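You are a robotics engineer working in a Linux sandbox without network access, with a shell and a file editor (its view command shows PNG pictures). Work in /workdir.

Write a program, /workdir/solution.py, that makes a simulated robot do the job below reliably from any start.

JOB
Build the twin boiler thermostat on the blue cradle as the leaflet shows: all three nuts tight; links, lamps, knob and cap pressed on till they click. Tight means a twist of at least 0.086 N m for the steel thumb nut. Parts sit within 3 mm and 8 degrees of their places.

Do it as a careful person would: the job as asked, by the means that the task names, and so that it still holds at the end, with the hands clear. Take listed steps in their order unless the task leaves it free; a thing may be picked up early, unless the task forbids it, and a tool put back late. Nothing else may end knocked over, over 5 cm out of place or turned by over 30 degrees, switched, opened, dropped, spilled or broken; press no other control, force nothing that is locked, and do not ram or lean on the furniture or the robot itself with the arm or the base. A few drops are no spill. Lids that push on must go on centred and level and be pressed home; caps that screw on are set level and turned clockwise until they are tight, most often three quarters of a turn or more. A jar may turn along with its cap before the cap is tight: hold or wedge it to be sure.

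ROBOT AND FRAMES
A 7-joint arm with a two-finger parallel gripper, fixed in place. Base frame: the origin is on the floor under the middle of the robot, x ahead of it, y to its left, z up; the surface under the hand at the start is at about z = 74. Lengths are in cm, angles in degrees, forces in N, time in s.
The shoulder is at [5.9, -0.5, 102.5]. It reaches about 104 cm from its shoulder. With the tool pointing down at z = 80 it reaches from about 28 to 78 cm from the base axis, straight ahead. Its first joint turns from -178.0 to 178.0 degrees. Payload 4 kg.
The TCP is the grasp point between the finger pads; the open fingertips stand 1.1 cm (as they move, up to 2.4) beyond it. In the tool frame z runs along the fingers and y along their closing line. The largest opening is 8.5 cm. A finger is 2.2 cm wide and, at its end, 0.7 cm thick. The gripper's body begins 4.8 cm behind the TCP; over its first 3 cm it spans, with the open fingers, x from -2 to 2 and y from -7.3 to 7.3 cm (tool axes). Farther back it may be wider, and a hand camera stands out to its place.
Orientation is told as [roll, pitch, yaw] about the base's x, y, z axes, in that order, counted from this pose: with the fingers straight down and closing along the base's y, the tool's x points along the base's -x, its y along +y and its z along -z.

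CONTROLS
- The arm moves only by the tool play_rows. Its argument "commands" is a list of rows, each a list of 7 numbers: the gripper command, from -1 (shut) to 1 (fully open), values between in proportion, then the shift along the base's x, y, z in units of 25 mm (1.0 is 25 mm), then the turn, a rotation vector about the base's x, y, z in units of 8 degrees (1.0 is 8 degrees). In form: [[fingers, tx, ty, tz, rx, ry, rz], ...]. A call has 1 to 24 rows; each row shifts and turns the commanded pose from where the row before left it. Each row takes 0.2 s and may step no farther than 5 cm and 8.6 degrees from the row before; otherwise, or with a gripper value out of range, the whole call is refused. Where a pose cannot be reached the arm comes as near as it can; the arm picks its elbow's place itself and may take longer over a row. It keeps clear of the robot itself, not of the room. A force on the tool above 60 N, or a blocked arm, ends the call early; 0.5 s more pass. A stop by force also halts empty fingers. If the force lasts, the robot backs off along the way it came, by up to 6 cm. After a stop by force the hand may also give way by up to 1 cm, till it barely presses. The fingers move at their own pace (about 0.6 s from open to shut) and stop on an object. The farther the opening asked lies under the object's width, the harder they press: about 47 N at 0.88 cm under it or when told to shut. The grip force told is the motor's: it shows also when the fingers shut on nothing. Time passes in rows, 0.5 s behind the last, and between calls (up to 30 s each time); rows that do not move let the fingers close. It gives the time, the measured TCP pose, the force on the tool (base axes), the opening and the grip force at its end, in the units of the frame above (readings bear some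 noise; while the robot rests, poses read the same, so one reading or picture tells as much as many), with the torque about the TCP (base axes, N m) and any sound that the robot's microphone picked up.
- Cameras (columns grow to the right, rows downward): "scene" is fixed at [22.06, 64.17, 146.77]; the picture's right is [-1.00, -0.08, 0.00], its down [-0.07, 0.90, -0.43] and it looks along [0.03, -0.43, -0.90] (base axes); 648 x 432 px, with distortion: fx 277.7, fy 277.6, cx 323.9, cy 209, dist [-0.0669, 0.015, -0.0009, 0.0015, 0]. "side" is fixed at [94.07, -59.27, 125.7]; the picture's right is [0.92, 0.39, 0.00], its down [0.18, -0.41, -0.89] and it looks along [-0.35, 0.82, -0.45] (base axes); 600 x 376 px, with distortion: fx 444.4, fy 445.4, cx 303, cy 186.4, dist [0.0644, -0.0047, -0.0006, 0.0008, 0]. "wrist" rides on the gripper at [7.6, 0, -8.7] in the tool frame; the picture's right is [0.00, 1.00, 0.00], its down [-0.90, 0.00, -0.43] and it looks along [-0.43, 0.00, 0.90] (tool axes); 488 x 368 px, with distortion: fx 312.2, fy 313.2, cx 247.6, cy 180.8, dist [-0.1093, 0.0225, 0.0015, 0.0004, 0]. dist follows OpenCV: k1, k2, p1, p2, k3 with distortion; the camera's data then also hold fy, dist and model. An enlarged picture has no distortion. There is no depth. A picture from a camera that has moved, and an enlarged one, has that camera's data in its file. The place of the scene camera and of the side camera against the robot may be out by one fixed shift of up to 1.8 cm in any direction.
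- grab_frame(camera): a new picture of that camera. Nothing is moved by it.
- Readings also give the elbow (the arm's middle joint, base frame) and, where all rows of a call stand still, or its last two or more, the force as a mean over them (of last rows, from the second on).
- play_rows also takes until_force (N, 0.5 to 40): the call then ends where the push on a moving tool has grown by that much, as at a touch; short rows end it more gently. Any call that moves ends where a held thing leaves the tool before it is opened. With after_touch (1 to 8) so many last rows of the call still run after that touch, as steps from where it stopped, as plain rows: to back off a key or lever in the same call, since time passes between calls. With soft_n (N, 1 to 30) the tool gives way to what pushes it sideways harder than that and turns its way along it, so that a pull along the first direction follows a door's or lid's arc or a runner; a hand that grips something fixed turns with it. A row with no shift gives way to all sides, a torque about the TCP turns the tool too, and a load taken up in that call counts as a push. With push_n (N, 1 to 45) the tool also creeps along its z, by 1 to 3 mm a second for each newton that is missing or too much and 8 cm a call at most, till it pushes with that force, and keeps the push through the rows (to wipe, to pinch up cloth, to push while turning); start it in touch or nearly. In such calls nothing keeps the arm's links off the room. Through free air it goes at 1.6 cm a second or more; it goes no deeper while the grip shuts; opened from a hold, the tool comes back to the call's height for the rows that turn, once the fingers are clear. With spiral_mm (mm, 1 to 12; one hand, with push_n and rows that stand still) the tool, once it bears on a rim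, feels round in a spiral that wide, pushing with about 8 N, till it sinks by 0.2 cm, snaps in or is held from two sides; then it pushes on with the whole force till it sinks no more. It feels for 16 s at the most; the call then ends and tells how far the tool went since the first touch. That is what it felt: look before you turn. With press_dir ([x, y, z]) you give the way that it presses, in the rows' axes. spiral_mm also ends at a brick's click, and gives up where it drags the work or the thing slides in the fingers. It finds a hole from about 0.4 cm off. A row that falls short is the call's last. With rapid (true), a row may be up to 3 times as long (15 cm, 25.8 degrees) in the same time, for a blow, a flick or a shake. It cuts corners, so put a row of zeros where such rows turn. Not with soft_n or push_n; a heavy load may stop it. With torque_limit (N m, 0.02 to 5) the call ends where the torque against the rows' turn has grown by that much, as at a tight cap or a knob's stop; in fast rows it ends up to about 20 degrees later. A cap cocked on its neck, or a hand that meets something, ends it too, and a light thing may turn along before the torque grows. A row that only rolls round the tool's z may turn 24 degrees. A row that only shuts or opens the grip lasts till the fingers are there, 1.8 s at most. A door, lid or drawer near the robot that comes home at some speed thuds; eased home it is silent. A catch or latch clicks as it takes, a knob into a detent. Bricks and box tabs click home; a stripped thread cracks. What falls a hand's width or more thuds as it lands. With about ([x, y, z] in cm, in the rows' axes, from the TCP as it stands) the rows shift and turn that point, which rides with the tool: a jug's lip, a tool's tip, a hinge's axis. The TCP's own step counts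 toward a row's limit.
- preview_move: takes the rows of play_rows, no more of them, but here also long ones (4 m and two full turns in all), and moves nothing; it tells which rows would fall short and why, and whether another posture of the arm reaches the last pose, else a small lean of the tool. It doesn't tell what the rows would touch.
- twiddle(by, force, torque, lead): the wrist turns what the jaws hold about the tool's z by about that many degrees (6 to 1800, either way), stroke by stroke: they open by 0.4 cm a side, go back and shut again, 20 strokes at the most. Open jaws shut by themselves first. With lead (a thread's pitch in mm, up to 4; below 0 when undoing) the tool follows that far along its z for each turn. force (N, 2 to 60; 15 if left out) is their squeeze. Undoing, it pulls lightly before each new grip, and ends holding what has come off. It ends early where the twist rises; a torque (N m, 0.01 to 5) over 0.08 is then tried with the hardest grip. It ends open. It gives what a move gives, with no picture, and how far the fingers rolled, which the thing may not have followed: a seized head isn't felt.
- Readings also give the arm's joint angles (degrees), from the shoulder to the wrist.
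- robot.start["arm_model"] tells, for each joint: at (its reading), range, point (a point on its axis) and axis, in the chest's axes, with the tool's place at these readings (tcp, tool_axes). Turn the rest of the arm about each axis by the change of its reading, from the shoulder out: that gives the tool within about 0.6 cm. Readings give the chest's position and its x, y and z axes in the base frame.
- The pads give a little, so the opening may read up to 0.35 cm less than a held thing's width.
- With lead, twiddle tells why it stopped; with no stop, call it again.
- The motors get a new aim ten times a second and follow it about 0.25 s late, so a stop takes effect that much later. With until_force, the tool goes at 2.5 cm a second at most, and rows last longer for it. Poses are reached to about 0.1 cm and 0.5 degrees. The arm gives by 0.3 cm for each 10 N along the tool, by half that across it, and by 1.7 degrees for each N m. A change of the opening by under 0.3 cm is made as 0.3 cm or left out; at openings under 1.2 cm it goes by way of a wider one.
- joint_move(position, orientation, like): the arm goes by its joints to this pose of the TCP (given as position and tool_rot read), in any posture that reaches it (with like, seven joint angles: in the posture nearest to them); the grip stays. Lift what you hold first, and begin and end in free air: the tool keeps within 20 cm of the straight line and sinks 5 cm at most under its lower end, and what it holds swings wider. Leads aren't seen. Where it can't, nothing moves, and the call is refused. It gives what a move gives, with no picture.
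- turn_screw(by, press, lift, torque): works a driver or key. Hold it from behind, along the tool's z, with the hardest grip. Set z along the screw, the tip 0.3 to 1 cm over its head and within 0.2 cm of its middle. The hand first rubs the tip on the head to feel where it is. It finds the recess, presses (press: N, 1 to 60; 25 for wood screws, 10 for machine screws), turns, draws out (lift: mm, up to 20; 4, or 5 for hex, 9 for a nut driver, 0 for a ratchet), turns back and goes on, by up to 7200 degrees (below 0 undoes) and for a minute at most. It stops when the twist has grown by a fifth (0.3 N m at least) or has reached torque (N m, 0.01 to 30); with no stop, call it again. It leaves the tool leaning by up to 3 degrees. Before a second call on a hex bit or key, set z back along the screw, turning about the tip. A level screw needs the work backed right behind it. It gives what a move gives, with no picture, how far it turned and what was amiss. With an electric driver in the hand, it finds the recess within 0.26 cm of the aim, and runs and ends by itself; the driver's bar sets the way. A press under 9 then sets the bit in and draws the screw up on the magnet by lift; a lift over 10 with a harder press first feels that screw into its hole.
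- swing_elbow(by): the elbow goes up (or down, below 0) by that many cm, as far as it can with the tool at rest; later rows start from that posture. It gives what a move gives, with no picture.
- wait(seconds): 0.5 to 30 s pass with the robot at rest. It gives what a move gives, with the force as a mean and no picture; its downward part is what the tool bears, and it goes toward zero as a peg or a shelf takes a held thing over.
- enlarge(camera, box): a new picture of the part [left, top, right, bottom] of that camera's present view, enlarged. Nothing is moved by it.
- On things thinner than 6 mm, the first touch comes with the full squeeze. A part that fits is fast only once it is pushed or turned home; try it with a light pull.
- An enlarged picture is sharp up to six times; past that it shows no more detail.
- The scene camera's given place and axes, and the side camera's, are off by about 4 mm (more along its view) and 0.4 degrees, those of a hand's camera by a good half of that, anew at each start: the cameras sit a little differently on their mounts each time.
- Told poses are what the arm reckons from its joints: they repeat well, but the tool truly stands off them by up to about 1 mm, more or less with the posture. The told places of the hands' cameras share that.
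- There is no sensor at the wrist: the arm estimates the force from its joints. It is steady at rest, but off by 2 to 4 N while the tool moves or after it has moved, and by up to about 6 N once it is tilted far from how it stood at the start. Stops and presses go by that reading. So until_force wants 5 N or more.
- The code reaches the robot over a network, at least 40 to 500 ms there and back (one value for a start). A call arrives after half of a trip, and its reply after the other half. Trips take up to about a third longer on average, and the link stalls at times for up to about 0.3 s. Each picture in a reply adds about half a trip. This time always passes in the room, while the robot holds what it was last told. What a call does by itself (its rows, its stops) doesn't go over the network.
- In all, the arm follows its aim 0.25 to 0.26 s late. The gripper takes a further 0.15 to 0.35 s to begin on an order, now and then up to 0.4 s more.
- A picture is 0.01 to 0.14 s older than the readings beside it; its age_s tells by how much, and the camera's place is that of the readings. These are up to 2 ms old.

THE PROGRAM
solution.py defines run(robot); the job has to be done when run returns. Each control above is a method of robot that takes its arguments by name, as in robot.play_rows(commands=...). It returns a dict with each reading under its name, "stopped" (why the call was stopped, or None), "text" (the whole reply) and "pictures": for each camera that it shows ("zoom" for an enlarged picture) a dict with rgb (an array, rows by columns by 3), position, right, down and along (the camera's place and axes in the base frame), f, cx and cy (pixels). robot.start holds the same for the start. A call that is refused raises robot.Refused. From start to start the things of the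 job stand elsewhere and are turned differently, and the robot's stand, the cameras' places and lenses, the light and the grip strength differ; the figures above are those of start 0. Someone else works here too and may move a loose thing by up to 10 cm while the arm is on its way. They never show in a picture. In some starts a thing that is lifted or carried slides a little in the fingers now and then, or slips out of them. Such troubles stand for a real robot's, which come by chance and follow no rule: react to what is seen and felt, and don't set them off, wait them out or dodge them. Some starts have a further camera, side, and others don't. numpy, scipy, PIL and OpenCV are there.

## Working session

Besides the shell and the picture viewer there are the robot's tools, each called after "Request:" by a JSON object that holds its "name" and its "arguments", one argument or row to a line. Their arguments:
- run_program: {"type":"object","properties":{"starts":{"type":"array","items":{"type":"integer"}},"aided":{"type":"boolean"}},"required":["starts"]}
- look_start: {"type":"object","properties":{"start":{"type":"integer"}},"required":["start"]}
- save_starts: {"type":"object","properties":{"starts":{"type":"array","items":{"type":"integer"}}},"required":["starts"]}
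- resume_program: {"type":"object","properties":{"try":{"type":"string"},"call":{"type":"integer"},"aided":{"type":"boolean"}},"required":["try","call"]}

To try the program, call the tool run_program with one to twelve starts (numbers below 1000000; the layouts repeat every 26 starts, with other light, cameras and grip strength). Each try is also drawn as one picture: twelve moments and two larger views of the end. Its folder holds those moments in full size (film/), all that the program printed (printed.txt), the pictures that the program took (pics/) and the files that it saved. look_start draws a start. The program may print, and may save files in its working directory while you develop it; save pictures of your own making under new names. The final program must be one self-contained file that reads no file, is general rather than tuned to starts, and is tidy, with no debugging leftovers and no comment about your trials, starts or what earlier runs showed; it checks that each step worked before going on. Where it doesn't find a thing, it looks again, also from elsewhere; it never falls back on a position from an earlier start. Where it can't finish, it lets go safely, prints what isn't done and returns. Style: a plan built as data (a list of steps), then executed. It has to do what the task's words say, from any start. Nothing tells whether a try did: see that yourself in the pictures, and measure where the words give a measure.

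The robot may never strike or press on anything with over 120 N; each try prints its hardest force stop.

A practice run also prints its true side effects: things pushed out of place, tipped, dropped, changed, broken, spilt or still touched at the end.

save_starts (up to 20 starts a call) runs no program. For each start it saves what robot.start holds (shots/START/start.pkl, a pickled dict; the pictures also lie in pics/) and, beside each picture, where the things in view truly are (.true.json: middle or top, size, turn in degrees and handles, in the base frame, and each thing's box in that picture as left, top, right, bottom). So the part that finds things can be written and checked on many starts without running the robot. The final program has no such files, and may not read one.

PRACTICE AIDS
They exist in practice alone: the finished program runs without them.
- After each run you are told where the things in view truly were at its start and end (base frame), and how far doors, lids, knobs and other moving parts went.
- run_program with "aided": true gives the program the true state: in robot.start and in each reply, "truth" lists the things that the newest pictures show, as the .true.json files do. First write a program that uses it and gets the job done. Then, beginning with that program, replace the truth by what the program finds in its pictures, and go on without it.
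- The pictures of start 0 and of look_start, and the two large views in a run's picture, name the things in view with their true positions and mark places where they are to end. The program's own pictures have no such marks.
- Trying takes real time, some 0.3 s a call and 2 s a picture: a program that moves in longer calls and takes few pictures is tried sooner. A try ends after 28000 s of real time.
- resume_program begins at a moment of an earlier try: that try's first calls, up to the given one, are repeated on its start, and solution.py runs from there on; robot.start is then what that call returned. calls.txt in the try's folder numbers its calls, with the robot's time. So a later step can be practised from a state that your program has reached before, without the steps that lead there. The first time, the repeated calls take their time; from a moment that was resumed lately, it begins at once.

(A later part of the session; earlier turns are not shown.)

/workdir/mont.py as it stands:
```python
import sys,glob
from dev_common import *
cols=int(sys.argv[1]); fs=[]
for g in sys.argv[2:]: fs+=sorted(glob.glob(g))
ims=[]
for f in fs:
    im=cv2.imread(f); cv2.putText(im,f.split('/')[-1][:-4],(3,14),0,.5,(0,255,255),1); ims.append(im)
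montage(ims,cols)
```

```bash
cd /workdir; python3 mont.py 4 runs/063_start67/pics/{078,081,084,092,100,110,111,112,114,117,119,121,124,134,136,174}_zoom.png
```

```text
(no output)
```

View /workdir/v.png

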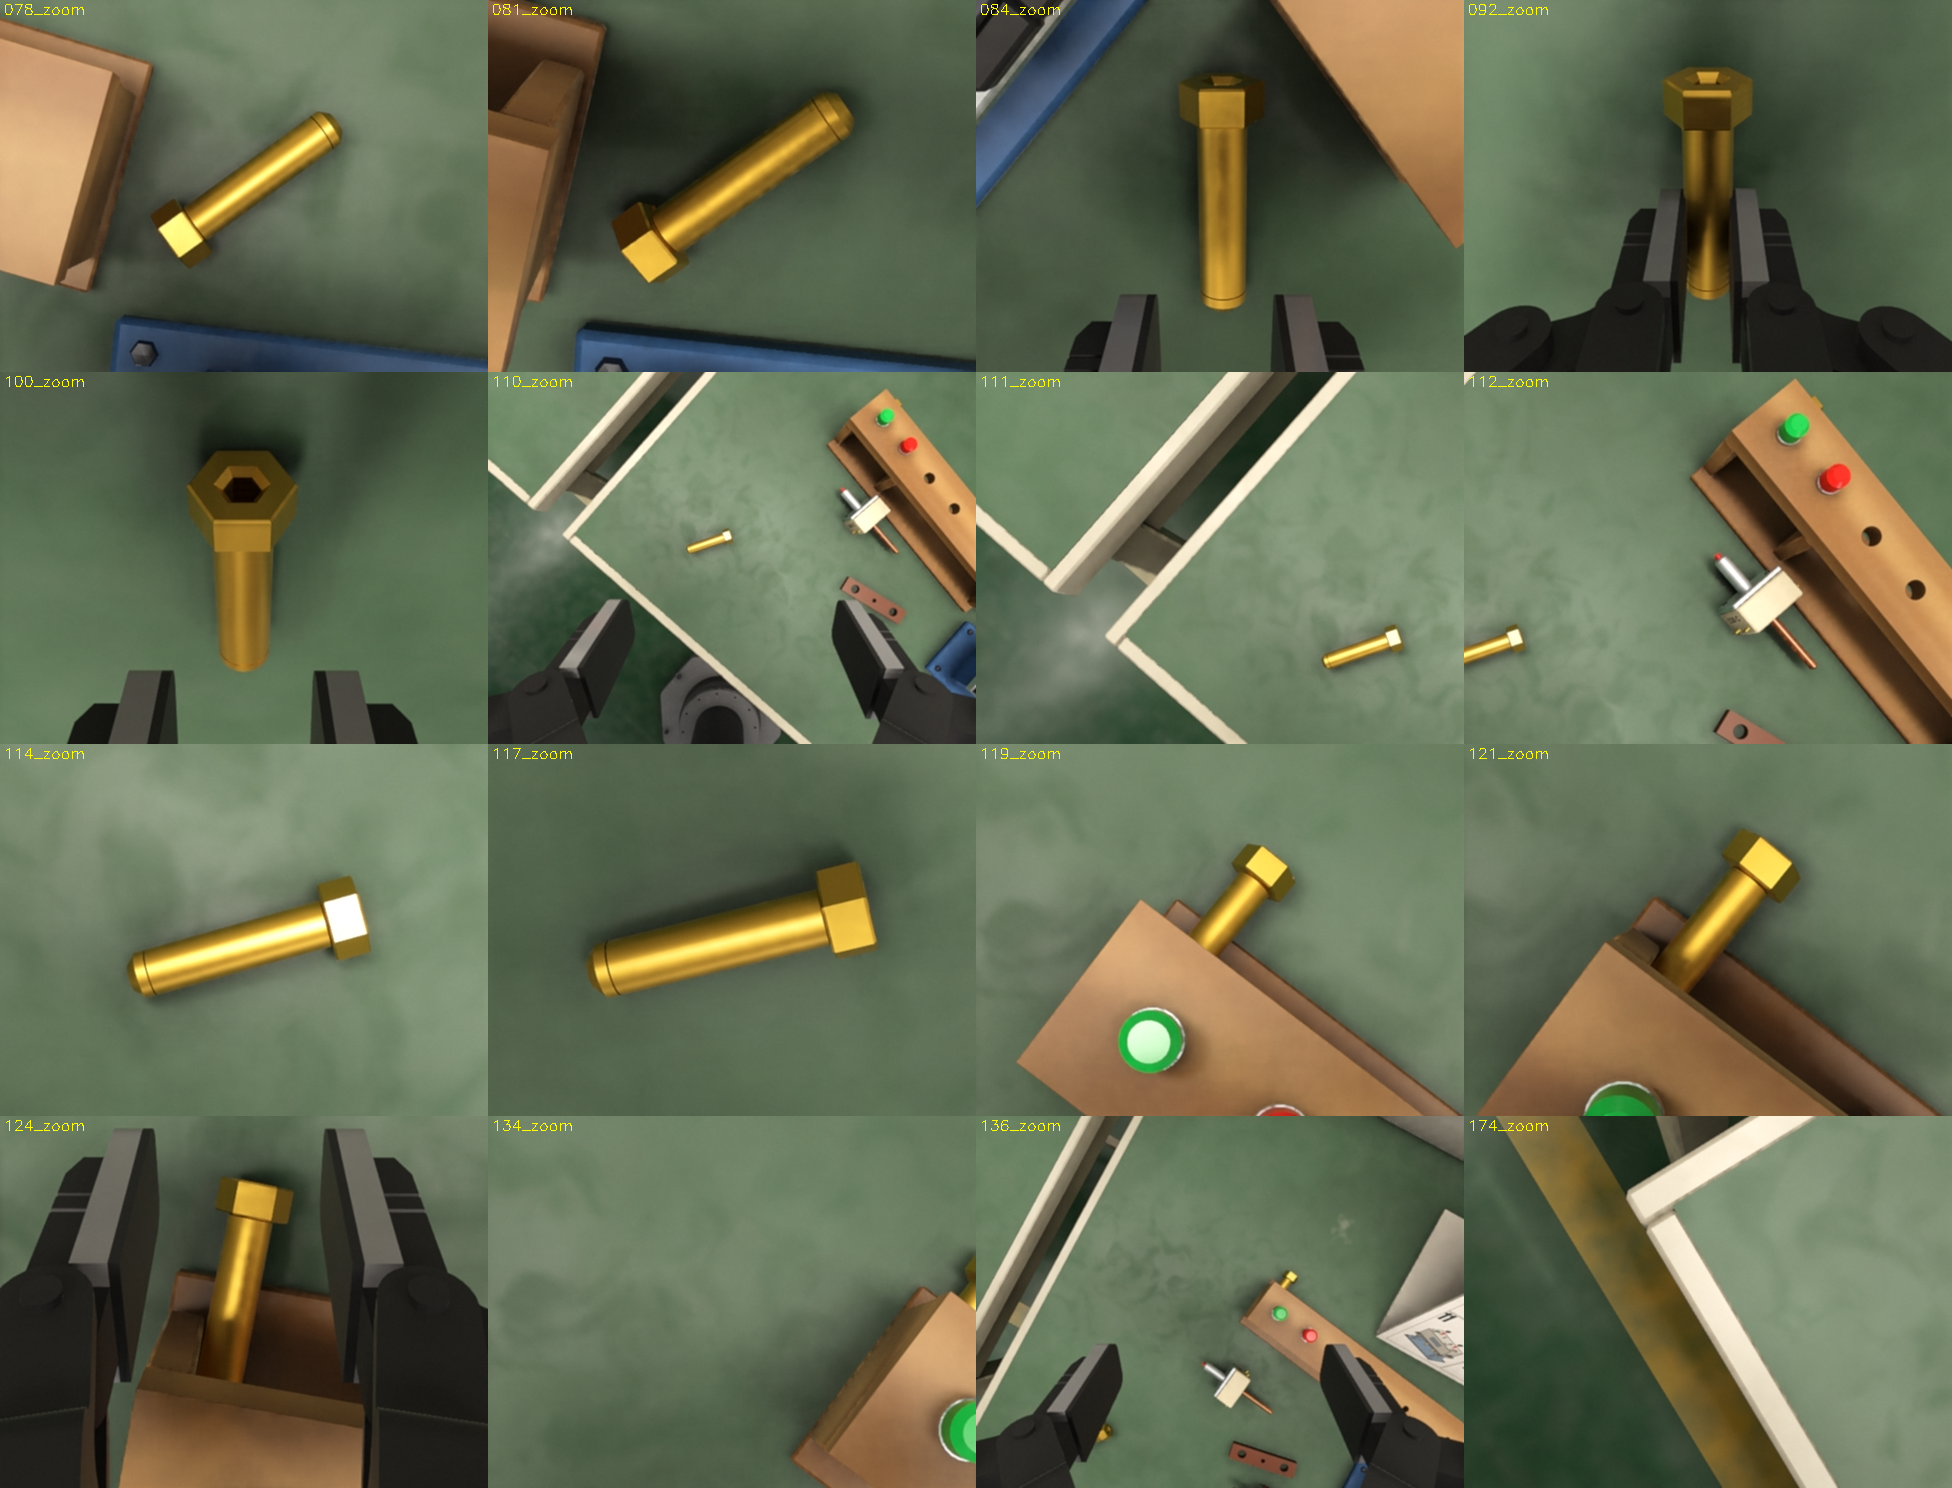

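```bash
cd /workdir; cat src/h_handling.py
```

```text
# ---------------------------------------------------------------------------------------------
# Taking things and putting them down
# ---------------------------------------------------------------------------------------------
DROP = 0.25          # how far above its place a thing may be let go


class Handler(Lookout):
    """Brings loose things to a seat or out of the way."""

    def choose_grip(self, thing, seat, things):
        """The grip and its width with which to take a thing from among these things, if there is one."""
        if way_out(thing, things) is None or hardship(thing.name, thing.pose, bodies(things, [thing])) >= 30:
            return None, None
        choice, rise = (np.inf,), depth_in(thing, things) + 1.5
        if seat:
            choice = Prospects(thing, things, seat, []).best_grip(rise, thing.shunned)
        if choice[0] > REGRIP + 3:
            choice = Prospects(thing, things, seat, stations(thing, things)).best_grip(rise, thing.shunned)
        return choice[1:]

    def make_room(self, thing, seat):
        """Does something about a thing that cannot be taken as it lies."""
        if thing.shunned:
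            thing.shunned = []
            return
        spaces = {t: gap((thing.shape, thing.pose), (t.shape, t.pose), 6) for t in self.loose() if t is not thing}
        neighbours = [t for t in sorted(spaces, key=spaces.get) if spaces[t] < 6]
        for gone in [[t] for t in neighbours] + [neighbours] * (len(neighbours) > 1):
            if self.choose_grip(thing, seat, [t for t in self.things if t not in gone])[0] is not None:
                if self.put_aside(gone):
                    return
        close = [t for t in neighbours if spaces[t] < 2]
        if not (self.drag(thing) or self.put_aside(close) or any(self.drag(t) for t in close)):
            thing.examined = False
            raise Trouble(f"the {thing.name} cannot be taken where it lies")

    def put_aside(self, things):
        """Puts aside the first of these things that can be taken, and tells if there was one."""
        thing = next((t for t in things if self.choose_grip(t, None, self.things)[0] is not None), None)
        if thing:
            self.carry(thing, None)
        return thing is not None

    def drag(self, thing):
        """Slides a thing to where it is easier to take, from behind or under the fingertips; tells if it saw a way."""
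        arm, plan = self.arm, best_drag(thing, self.things, self.drags)
        if plan is None:
            return False
        tool, opening, way, pressing = plan
        planned, arm.opening, thing.examined = thing.pose, max(opening, 3.0 * pressing), False
        self.drags.append(plan)
        self.travel(raised(tool, tool[2, 3] + 5) if pressing else tool @ shift(z=-5))
        if pressing and not (self.relocate(thing) and distance(thing.pose, planned) < 1):
            return True
        arm.grip(opening)
        thing.dragged_from.append(thing.pose)
        if pressing:
            self.travel(moved(tool, thing.pose[:3, 3] - planned[:3, 3] + 1.2 * Z))
            motion = arm.drag(way[1:])
        else:
            motion = arm.shove(tool, way[-1])
        thing.pose = moved(motion @ thing.pose, (thing.pose - motion @ thing.pose)[2, 3] * Z)
        return True

    def line_up(self, thing, seat):
        """Brings the open fingers over a thing, and gives the grip and its width."""
        for attempt in range(5):
            if not thing.examined:
                self.examine(thing)
            grip, width = self.choose_grip(thing, seat, self.things)
            if grip is None:
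                self.make_room(thing, seat)
                continue
            planned, self.arm.opening = thing.pose @ grip, width + SPARE
            thing.shunned.append(planned)
            self.travel(planned @ shift(z=-5))
            thing.shunned.pop()
            if not self.relocate(thing):
                thing.examined, thing.shunned = False, thing.shunned + [planned] * attempt
            elif (distance(thing.pose @ grip, planned) < 1.0 and norm(turn_between(thing.pose @ grip, planned)) < 30
                  and np.isfinite(crowding(thing.pose @ grip, width, self.others(thing), 1.5))):
                return grip, width
        self.mishap = thing.middle
        raise Trouble(f"no way is found to take the {thing.name}")

    def take(self, thing, seat):
        """Takes hold of a thing in a way that suits the seat, and lifts it."""
        arm, (grip, width) = self.arm, self.line_up(thing, seat)
        tool = thing.pose @ grip
        arm.follow([tool @ shift(z=-2.5)])
        met = arm.follow([tool], stride=0.5, until_force=9)
        if not met:
            arm.grip(width - 0.9)
        if met or abs(arm.width - width + 0.05) > 0.3:
            empty = arm.width < width - 0.7
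            arm.grip(width + SPARE)
            self.back_off()
            if empty and thing.shunned:
                self.mirages.append(thing)
                self.lose(thing, thing.middle)
            thing.examined, thing.shunned = False, thing.shunned + [tool]
            raise Trouble(f"the fingers did not close on the {thing.name} as they should")
        self.hold = Hold(thing, grip @ shift(*(inv(tool) @ arm.tool)[:3, 3] * [1, 0, 1]), width)
        thing.shunned = []
        self.lift(way_out(thing, self.things, tool, width))

    def lift(self, shifts):
        """Lifts the thing just taken by these shifts; past an overhang it feels its way, and gives up if it snags."""
        arm, thing, tool = self.arm, self.hold.thing, self.arm.aim
        way = [moved(tool, by) for by in shifts or [0.5 * Z]]
        arm.follow(way, stride=1.0)
        tight = shifts is None or len(shifts) > 1 and norm(shifts[-1][:2]) > 0
        snagged = tight and arm.follow([moved(arm.aim, 5 * Z)], 0.5, until_force=9)
        self.check_hold()
        if snagged:
            arm.follow([way[-1], moved(way[-1], (tool[2, 3] - way[-1][2, 3] + 0.3) * Z)], 0.5, until_force=9)
            self.let_go(moved(thing.pose, (way[-1] - tool)[:3, 3] * [1, 1, 0]))
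            self.back_off()
            thing.examined = False
            raise Trouble(f"the {thing.name} catches on something above it")

    def choose_place(self, seat):
        """The place to which the held thing goes next, and its pose there: at worst, back where it was."""
        thing, grip, width = self.hold
        if seat:
            cost, place, T = Prospects(thing, self.things, seat, []).best_place(grip, width, drop=DROP)
            if cost < REGRIP + 3:
                return place, T
        for goal in [seat] * bool(seat) + [None]:
            prospects = Prospects(thing, self.things, goal, stations(thing, self.things))
            _, place, T = prospects.best_place(grip, width, drop=DROP)
            if place:
                return place, T
        return Place(thing.pose, depth_in(thing, self.things)), thing.pose

    def bring(self, seat):
        """Carries the held thing over the seat, or over a place on the way to it, and lines it up."""
        thing = self.hold.thing
        history = thing.put_down
        for _ in range(3):
            thing.put_down = history
            place, T = self.choose_place(seat)
            hover, twin = moved(T, (place.stroke + 1.5) * Z) @ self.hold.grip, inv(place.pose) @ T
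            thing.put_down = history + [T] * (place is not seat)
            if place.holder:
                aside = [raised(moved(hover @ shift(0, 12 * s, -2), Z), hover[2, 3]) for s in BOTH]
                if thing.shape.radius > 8 or not self.measure_holder(place.holder, [hover], 0.54):
                    self.measure_holder(place.holder, [T for T in aside if self.room_at(T) > 1], 0.4)
            self.travel(hover)
            self.measure_hold()
            T = place.pose @ twin
            release = moved(T, (place.drop + DROP) * Z) @ self.hold.grip
            if np.isfinite(crowding(release, self.hold.width, self.others(), place.stroke)):
                break
        for height, stride in ((1.2, 1.0), (0.35, 0.5)):
            self.arm.follow([moved(T, (place.stroke + height) * Z) @ self.hold.grip], stride)
            self.check_hold()
        return place, T

    def height_over(self, T):
        return (self.arm.tool @ inv(self.hold.grip))[2, 3] - T[2, 3]

    def lower(self, T, stroke):
        """Lowers the held thing till it touches, and tells how far above the pose T it has stopped."""
        arm = self.arm
        for height, stride in [(stroke - 0.7, 0.15), (0.3, 0.5)] * bool(stroke > 2) + [(-0.6, 0.15)]:
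            if self.height_over(T) > height + 0.1:
                if arm.follow([moved(arm.aim, (height - self.height_over(T)) * Z)], stride, until_force=7):
                    break
        self.check_hold()
        return self.height_over(T)

    def insert(self, T, stroke, proud):
        """Lowers the held thing to about that far above the pose T, feeling its way in if it catches.

        A thing that is well in but stops a little higher may only have slid in the fingers.
        """
        left = self.lower(T, stroke)
        if left < proud or self.arm.clicked:
            return
        for _ in range(3):
            guided = self.arm.feel_in(0.2)
            self.arm.ease_off(self.arm.clicked or self.height_over(T) < proud)
            before, left = left, self.lower(T, stroke)
            if self.arm.clicked:
                return
            if left < proud + 0.15 * guided or left > before - 0.1:
                break
        if left > np.clip(0.75 * stroke, proud, proud + 0.45) or stroke and self.gone_astray(moved(T, left * Z)):
            self.draw_back(T, stroke)

    def gone_astray(self, T):
        """Tells if the held thing shows beside the pose T, and if so takes it to lie that way in the fingers."""
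        thing, grip, width = self.hold
        sight, tool = self.eye.look_at(thing.shape, T), self.arm.tool
        fit = find_pose(thing.shape, T, [sight], Leeway([0.4, 0.4, 0.04, 4, 4, 3]), self.others())
        off = (apply(fit.pose, thing.shape.middle) - apply(T, thing.shape.middle)) * [1, 1, 0]
        astray = norm(off) > 0.3 and fit.quality > CLEAR
        if astray:
            self.hold = Hold(thing, inv(moved(tool @ inv(grip), 0.15 * unit(off))) @ tool, width)
        return astray

    def draw_back(self, T, stroke, upside_down=False):
        """Lifts the held thing off a place into which it does not go.

        One that has tumbled, looks nearly alike both ways and is refused twice is taken to be upside down.
        """
        (thing, grip, width), left = self.hold, self.height_over(T)
        self.arm.follow([moved(self.arm.aim, (stroke + 1.5 - left) * Z)], stride=1.0)
        thing.refusals += 1
        if upside_down or thing.tumbled and thing.kind.turned_over == "nearly" and thing.refusals % 2 == 0:
            thing.pose, self.hold = thing.pose @ overturn(thing.name), Hold(thing, overturn(thing.name) @ grip, width)
            raise Trouble(f"the {thing.name} seems to be upside down")
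        raise Trouble(f"the {thing.name} does not go into its place")

    def let_go(self, T):
        """Opens the fingers, wide where there is room, so that they do not brush the thing as they leave."""
        (thing, _, width), others = self.hold, self.others()
        way = [self.arm.tool @ shift(z=-back) for back in (0, 1.5, 4)]
        roomy = [spare for spare in (1.6, 1.1) if all(room(hand_shape(width + spare), P, others) > 0.3 for P in way)]
        self.arm.grip(width + max(roomy, default=0.7))
        thing.pose, self.hold = T, None

    def back_off(self):
        self.arm.follow([self.arm.tool @ shift(z=-5)], stride=1.5)

    def carry(self, thing, seat):
        """Takes a thing over its seat, by way of other places if it has to be taken anew; with no seat, aside."""
        for _ in range(4):
            if not self.hold:
                self.take(thing, seat)
            place, T = self.bring(seat)
            if place is seat:
                return T
            self.insert(T, place.stroke, 0.6 if place.holder else 2.0)
            self.let_go(T)
            self.back_off()
            if seat is None:
                return T
        raise Trouble(f"the {thing.name} could not be turned the right way")
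```

```bash
cd /workdir; cat src/c2_finding.py; ls runs/063_start67/pics | sed -n 150,400p | grep png | cut -c1-3 | tr '\n' ' '
```

```text
# ---------------------------------------------------------------------------------------------
# Finding things in a set of pictures
# ---------------------------------------------------------------------------------------------
FOUND = 0.33         # the least quality of a match that is taken for the thing
FAIR = 0.43          # the least quality with which a known thing counts as still there
CLEAR = 0.6          # the quality that leaves no doubt
BENCH_SIDE = 45      # the bearing at which the bench stands, roughly
LYING = ("control", "limiter", "sleeve")


def find_bench(sights):
    """The bench, from the light strips along its front edge and its two ends."""
    step, half = 0.4, SHAPES["bench"].high[0] - 0.6
    xs, ys = np.arange(-100, 100, step), np.arange(15, 80, step)
    grid, span = np.dstack([*np.meshgrid(xs, ys), np.zeros((len(ys), len(xs)))]), round(2 * half / step)

    def ridges(light):
        return np.nan_to_num(light - np.maximum(np.roll(light, 3, 0), np.roll(light, -3, 0))).clip(0).mean(1)

    options = []
    for yaw in range(BENCH_SIDE - 105, BENCH_SIDE - 75):
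        T = shift(z=TABLE) @ turn(Z, yaw)
        seen = sum(s.read(s.open.astype(np.float32), apply(T, grid)) for s in sights)
        light = sum(s.read(s.tones[..., 2] * s.open, apply(T, grid)) for s in sights)
        light = light / np.where(seen > 0.9, seen, np.nan)
        front, ends = ridges(light), ridges(light.T)
        ends = ends[:-span] + ends[span:]
        options.append((front.max() + ends.max(), T @ shift(xs[ends.argmax()] + half, ys[front.argmax()] - 0.6)))
    return Thing("bench", max(options, key=lambda option: option[0])[1])


def silhouette(sight, solids, T):
    mask = np.zeros(sight.size[::-1], np.uint8)
    for solid in solids:
        points = apply(T, solid.points)
        if sight.depth(points).min() > 0.5:
            cv2.fillConvexPoly(mask, cv2.convexHull(sight.project(points).round().astype(np.int32)), 1)
    return mask


def grown(mask, pixels):
    return cv2.dilate(mask, np.ones((2 * pixels + 1,) * 2, np.uint8)) > 0


def fringe(sight, thing):
    """By how many pixels a thing's outline may be off."""
    return int(np.clip(0.12 * sight.f / max(sight.depth(thing.middle), 5), 2, 8))


def steel_on_top(sight, solid, T):
    """Grey patches on a white solid's top that are darker than the rest of it, and wider than print."""
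    lid = Solid(solid.colour, [solid.rings[-1]] * 2)
    top, light = sight.open & (silhouette(sight, [lid], T) > 0), sight.tones[..., 2]
    if not top.any():
        return top
    grey = np.uint8(top & (light < np.percentile(light[top], 60) - 0.08) & (sight.likeness("steel") > 0.3))
    for operation, size in ((cv2.MORPH_CLOSE, 0.6), (cv2.MORPH_OPEN, 0.9)):
        pixels = int(size * sight.f / max(sight.depth(apply(T, lid.points)).mean(), 5)) | 1
        grey = cv2.morphologyEx(grey, operation, cv2.getStructuringElement(cv2.MORPH_ELLIPSE, (pixels, pixels)))
    return grey > 0


def strike_off(sight, things):
    """Marks the pixels that things account for, the lower solids first, but not what lies on them."""
    solids = [(thing, solid) for thing in things for solid in thing.shape.solids if solid.colour != "bench"]
    for thing, solid in sorted(solids, key=lambda pair: apply(pair[0].pose, pair[1].points)[:, 2].max()):
        mask = silhouette(sight, [solid], thing.pose)
        if mask.any():
            if thing.built_in and thing.decks and solid is thing.shape.solids[0]:
                sight.unexplained[sight.open & (mask > 0)] = 1
            mask = grown(mask, fringe(sight, thing))
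            if thing.name == "hood" and solid.colour == "white":
                mask &= ~steel_on_top(sight, solid, thing.pose)
            sight.unexplained[mask & (sight.likeness(solid.colour) > 0.3) if thing.decks else mask] = 0


@functools.lru_cache(maxsize=None)
def plan_view(name, k):
    """A resting thing from above, about the middle of its main colour: pose, points, colours and a ring round it."""
    shape, T = SHAPES[name], rests(name)[k].pose
    points, normals, colours = shape.skin
    eye = np.array([3.0, -8.0, 45.0])
    points = apply(T, points)
    share = (colours[:, None] == colours).mean(1)
    facing = (unit(eye - points) * (normals @ T[:3, :3].T)).sum(1)
    seen = facing * share / share.max() > np.arange(len(points)) % 20 / 20
    seen = np.flatnonzero(seen & ~shape.hides(T, points, eye) & (points[:, 2] < 12))[:50]
    points, colours = points[seen], colours[seen]
    main = shape.solids[0].colour if shape.solids[0].colour in colours else colours[0]
    anchor = points[colours == main].mean(0) * [1, 1, 0]
    corners = apply(T, shape.points)
    corners = corners[corners[:, 2] < 12]
    corners = corners[cv2.convexHull(corners[:, :2].astype(np.float32), returnPoints=False).ravel()]
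    corners = np.vstack([corners, corners[:1]])
    way = np.r_[0, np.linalg.norm(np.diff(corners[:, :2], axis=0), axis=1).cumsum()]
    ring = np.array([np.interp(np.linspace(0, way[-1], 30, endpoint=False), way, c) for c in corners.T]).T
    ring += unit(np.cross(np.roll(ring, -1, axis=0) - np.roll(ring, 1, axis=0), Z)) * (0.3 + 0.04 * shape.radius)
    return moved(T, -anchor), points - anchor, colours, main, ring[~shape.hides(T, ring, eye)] - anchor


def spots(sights, colour, z, size, step):
    """Places at height z where the pictures show patches of a colour that are about that size."""
    found = []
    for sight in sights:
        blur = 0.5 * size * sight.f / (sight.eye[2] - z)
        patches = cv2.blur(sight.likeness(colour) * sight.unexplained, (int(3 * blur) + 1,) * 2)
        skip = int(blur / 4) + 1
        found.append(sight.on_level(np.argwhere(patches[::skip, ::skip] > 0.25)[:, ::-1] * skip, z))
    found = np.concatenate(found)
    found = found[np.unique((found[:, :2] / step).round() @ [1, 1e4], return_index=True)[1]]
    return found[np.linalg.norm((found - SHOULDER)[:, :2], axis=1) < 105][:30000]


def hunches(name, sights, things, fallen, near):
    """Rough poses at which the pictures show a thing's colours: a few for each of the likeliest places."""
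    shape, kind = SHAPES[name], KINDS[name]
    decks = [(z, t) for t in (things if kind.pinches else things[:1]) for z in t.decks]
    poses, scores = [], []
    for k in range(1, len(rests(name))) if fallen else range(1 + (name in LYING)):
        rest, points, colours, main, ring = plan_view(name, k)
        key, step = points[colours == main], max(0.25, shape.radius / 10)
        layers = [{c: s.evidence(c) for c in {*colours}} for s in sights]
        strange = [s.unexplained * (1 - s.likeness("bench")) for s in sights]

        def score(seeds, yaw):
            inside, outside = (np.float32(seeds)[:, None] + np.float32(apply(turn(Z, yaw), p)) for p in (points, ring))
            total, views = np.zeros(len(seeds)), np.ones(len(seeds))
            for s, layer, odd in zip(sights, layers, strange):
                k = s.shows(seeds, -s.f * shape.radius / 40)
                if k.any():
                    total[k] += sum(s.read(layer[c], inside[k][:, colours == c]).sum(1) for c in layer) / len(points)
                    total[k] -= (0.7 * s.read(layer[main], outside[k]).clip(0) + 0.3 * s.read(odd, outside[k])).mean(1)
                    views[k] += s.read(s.unexplained, inside[k]).mean(1)
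            return total / np.sqrt(views)

        seeds = []
        for level, deck in decks:
            found = spots(sights, main, level + key[:, 2].mean(), key[:, :2].std(0).min(), step) * [1, 1, 0] + level * Z
            seeds.append(found[deck.shape.distance(apply(inv(deck.pose), found)) < 0.2])
        seeds = np.concatenate(seeds)
        for t in things if kind.pinches else ():
            seeds = seeds[t.shape.distance(apply(inv(t.pose), seeds + 0.15 * Z)) > 0]
        seeds = seeds if near is None else seeds[np.linalg.norm((seeds - near)[:, :2], axis=1) < shape.radius + 3]
        period = 360 if abs(rest[2, 2]) < 0.99 or not kind.pinches else 360 / kind.fold if kind.fold else 1
        yaws = [yaw for yaw in np.arange(0, period, 8 if shape.radius > 8 else 20)
                if len(seeds) and (kind.pinches or abs(wrap(yaw + 90 - BENCH_SIDE)) < 70)]
        if len(seeds) > 400:
            seeds = seeds[np.argsort(-np.maximum.reduce([score(seeds, yaw) for yaw in yaws[::2]]))[:400]]
        for yaw in yaws:
            worth = score(seeds, yaw)
            for i in np.argsort(-worth)[:40]:
                if worth[i] > -0.05:
                    poses.append(moved(turn(Z, yaw) @ rest, seeds[i]))
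                    scores.append(worth[i])
    poses = np.array([poses[i] for i in np.argsort(scores)[::-1]]).reshape(-1, 4, 4)
    places = apply(poses, shape.middle[None])[:, 0] / min(shape.radius, 6)
    looks = np.c_[poses[:, :3, 2], poses[:, 2, :2] ** 2, poses[:, :3, 0] * (kind.fold == 1)]
    chosen = []
    for i, most in zip(spaced(places, 0.9, 4), (7, 2, 2, 1)):
        here = np.linalg.norm(places - places[i], axis=1) < 0.45
        chosen += list(poses[here][spaced(looks[here], 0.7, most)])
    docked = [rack.pose @ shift(x, 0, z) @ turn(Z, yaw) for rack in things if rack.name == "rack"
              for x, z in RACK_HOLES.get(name, ()) for yaw in (range(0, 360 // kind.fold, 45) if kind.fold else [0])]
    return chosen + [T for T in docked if not fallen and any(
        s.read(s.evidence(shape.solids[0].colour), apply(T, shape.skin[0])[None]).clip(0).mean() > 0.02
        for s in sights)]


def best_views(shape, T, sights, most=3):
    """The sharpest pictures of a thing, one from each place."""
    points = apply(T, shape.skin[0][:60])[None]
    worth = [s.read(s.open.astype(np.float32), points).mean() ** 2 * s.f / s.depth(points[0]).mean() for s in sights]
    ranked = [sights[i] for i in np.argsort(worth)[::-1] if worth[i] > 0.1 * max(worth)]
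    return [ranked[i] for i in spaced(np.array([s.eye for s in ranked]), 1, most)]


def find_either_way(name, T, sights, leeway, others):
    """Finds a thing's pose; the hood's two ends differ in little but colour, so it is tried both ways round."""
    fit = find_pose(SHAPES[name], T, sights, leeway, others)
    if name == "hood":
        turned = fit_pose(SHAPES[name], fit.pose @ turn(Z, 180), sights, leeway, others)
        return turned if turned.quality > fit.quality + 0.015 else fit
    return fit


def standing_out(thing, sights):
    """Near 1 where a thing covers something new, and has the bench or known things all round it."""
    inside, around = [], []
    for sight in sights:
        mask = silhouette(sight, thing.shape.solids, thing.pose)
        core, near, far = (grown(mask, k * fringe(sight, thing)) for k in range(3))
        inside.append(sight.unexplained[core & sight.open])
        around.append(np.maximum(sight.likeness("bench"), 1 - sight.unexplained)[far & ~near & sight.open])
    inside, around = np.concatenate(inside), np.concatenate(around)
    return float(np.sqrt(inside.mean() * around.mean())) if len(inside) and len(around) else 0.0


def find(name, sights, things, fallen=False, near=None):
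    """The best matches for a kind of thing among what the known things leave unexplained.

    A thing that may have fallen is sought on any of its sides, and failing that, at a slant.
    A match counts less where it would lie inside another loose thing.
    """
    shape, kind = SHAPES[name], KINDS[name]
    loose = [(t.shape, t.pose) for t in things if t.kind.pinches and not t.built_in]
    widest = [s for s in sights if not any(o.f < s.f and norm(o.eye - s.eye) < 1 for o in sights)]
    guesses = [T for way in {False, fallen} for T in hunches(name, widest, things, way, near)]
    reach, matches = 0.3 + shape.radius / 10, []
    for lean in [6 if name in LYING[:2] else 1.0 if kind.pinches else 0.1] + [20] * (fallen and bool(kind.pinches)):
        if any(fit.quality > CLEAR for fit in matches):
            break
        for T in guesses:
            views, spin = best_views(shape, T, sights), 12 if kind.fold or T[2, 2] < 0.9 else 0.01
            rise = max(shape.radius / 3 - 2, 0) * (lean // 20)
            leeway = Leeway([reach, reach, min(0.15 + lean / 12, 0.8) + rise, lean, lean, spin])
            fit = find_either_way(name, moved(T, 2 * rise * Z), views, leeway, bodies(things))
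            if fit.quality > 0.2 and inland(apply(fit.pose, shape.middle), things) > -0.5:
                inside = any(gap((shape, fit.pose), other, 0) < -0.5 for other in loose)
                worth = standing_out(Thing(name, fit.pose), views) * (1 - lean // 20 / 10) * (1 - 0.35 * inside)
                matches.append(fit._replace(quality=fit.quality * worth))
    return sorted(matches, key=lambda fit: -fit.quality)
179 187 194 201 202 211 214 217 220 222 224 227 230 232 233 234 237 238 239 242 243 244 246 247 248 250 251 252 254 255 256 258 259 260 262 263 264 268 270 273 275 276 277 279 280 281 284 285 286 288 289 290 292 293 294 296 297 298 300 301 302 304 305 306 310 312 318 319 320 323 324 325 327 328 329 331 332 333 335 336 337 339 340 341 343 344 345 350 352 355 358 360 362 365 367 370 373 375 385 387 389 393 394 395 398 399 400 402 403 404 406 407 408 410 411 412 414 415 416 418 419 420 422 423 424 428 
```

```bash
cd /workdir; python3 mont.py 5 runs/063_start67/pics/{176,179,217,220,224,227,268,270,310,312,350,352,355,358,360,362,365,373,385,428}_zoom.png; sed -n 1,60p src/i_builder.py | head -5; grep -n "def best_drag" -A75 src/e_planning.py
```

```text
# ---------------------------------------------------------------------------------------------
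# Doing the steps
# ---------------------------------------------------------------------------------------------
349:def best_drag(thing, things, tried):
350-    """How to slide a thing to where it is easier to take, but not as was tried before."""
351-    name, obstacles, height = thing.name, bodies(things, [thing]), np.ptp(apply(thing.pose, thing.shape.points)[:, 2])
352-    opening = 4.0 if thing.shape.radius > 8 and len(holds_on_top(thing, 4.0, obstacles)) else 0.0
353-    on_top = holds_on_top(thing, opening, obstacles)
354-    behind = functools.lru_cache(maxsize=None)(lambda *direction: holds_behind(thing, direction, obstacles))
355-
356-    def cost(way, curl, tries=0):
357-        ends = [way[-1], way[int(0.75 * (len(way) - 1))]]
358-        been = sum(distance(T, ends[0] @ thing.pose) + norm(turn_between(T, ends[0] @ thing.pose)) / 3 < 2.5
359-                   for T in thing.dragged_from)
360-        return (max(hardship(name, M @ thing.pose, obstacles, tries) for M in ends)
361-                + len(way) * (0.15 + 0.05 * abs(curl)) + 3 * been)
362-
363-    def drags(way, curl):
364-        kinds = [(on_top, opening, True)] + [(behind(*way[1][:3, 3]), 0.0, False)] * (not curl)
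365-        for tools, width, pressing in kinds:
366-            hand, motions = hand_shape(width), way[::-2] + [shift(z=3) @ M for M in (way[0], way[-1])] * pressing
367-            for M in motions:
368-                tools = tools[np.isfinite(strain(M @ tools))]
369-                tools = tools[~blocked(hand, M @ tools, obstacles, 0.15)]
370-            for tool in tools[:12]:
371-                if (gap((hand, moved(tool, 0.3 * pressing * Z)), (thing.shape, thing.pose)) > 0.1
372-                        and all(room(hand, M @ tool, obstacles) > 0.12 for M in motions)):
373-                    again = sum(old.pressing == pressing and distance(old.tool, tool) < 2.5
374-                                and 1 + (angle(old.way[1][:3, 3], way[1][:3, 3]) < 35) for old in tried)
375-                    doubt = height / 2 + 8 * abs(tool[2, 1]) if pressing else 1 + thing.shape.radius / 3
376-                    yield doubt + 2 * again, Drag(tool, width, way, pressing)
377-                    break
378-
379-    options = [(cost(*slide), slide) for slide in slides(thing, things, (0, -1.5, 1.5, -3, 3) if opening else (0,))]
380-    best = (hardship(name, thing.pose, obstacles, 10) + 8, None)
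381-    for hope, slide in sorted(options, key=lambda option: option[0])[:90]:
382-        for toll, drag in drags(*slide) if hope < best[0] else ():
383-            best = min(best, (cost(*slide, 10) + toll, drag), key=lambda option: option[0])
384-    return best[1]
385-
386-
387-def wrist_path(poses):
388-    """Tool poses, a row apart, that take the wrist and its joints evenly through the given poses."""
389-    def coordinates(T):
390-        x, y, z = T[:3, 3] - HAND * T[:3, 2] - SHOULDER
391-        return np.r_[np.hypot(x, y), z, posture(T)[1]]
392-
393-    path = []
394-    for A, B in zip(poses, poses[1:]):
395-        if A is B:
396-            continue
397-        a, b = coordinates(A), coordinates(B)
398-        count = int(max(distance(A, B) / 3, np.abs(a - b).max() / 7)) + 1
399-        for radius, z, *angles in np.linspace(a, b, count + 1)[1:-1]:
400-            R = orientation(angles)
401-            path.append(pose(R, SHOULDER + apply(turn(Z, angles[0]), [radius, 0, z]) + HAND * R[:, 2]))
402-        path.append(B)
403-    return path
404-
405-
406-def raised(T, height):
407-    """The tool pose with its TCP at least that high, drawn in and set upright as far as the arm asks."""
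408-    T = moved(T, max(height - T[2, 3], 0) * Z)
409-    for _ in range(20):
410-        wrist = T[:3, 3] - HAND * T[:3, 2] - SHOULDER
411-        beyond = norm(wrist[:2]) - np.sqrt(max(72.5 ** 2 - wrist[2] ** 2, 30 ** 2))
412-        near = moved(T, -max(beyond, 0) * unit(wrist * [1, 1, 0]))
413-        if supple(near, 0):
414-            break
415-        T = spun(T, 0.12 * swing(T[:3, 2], -Z), T[:3, 3])
416-    return near
417-
418-
419-def clearance(movers, obstacles, T):
420-    """The least room, up to 2 cm, round what goes with the tool. Movers are (shape, pose on the tool) pairs."""
421-    return min(room(shape, T @ on_tool, obstacles, 2.0) for shape, on_tool in movers)
422-
423-
424-def route(start, goal, movers, obstacles, laden):
```

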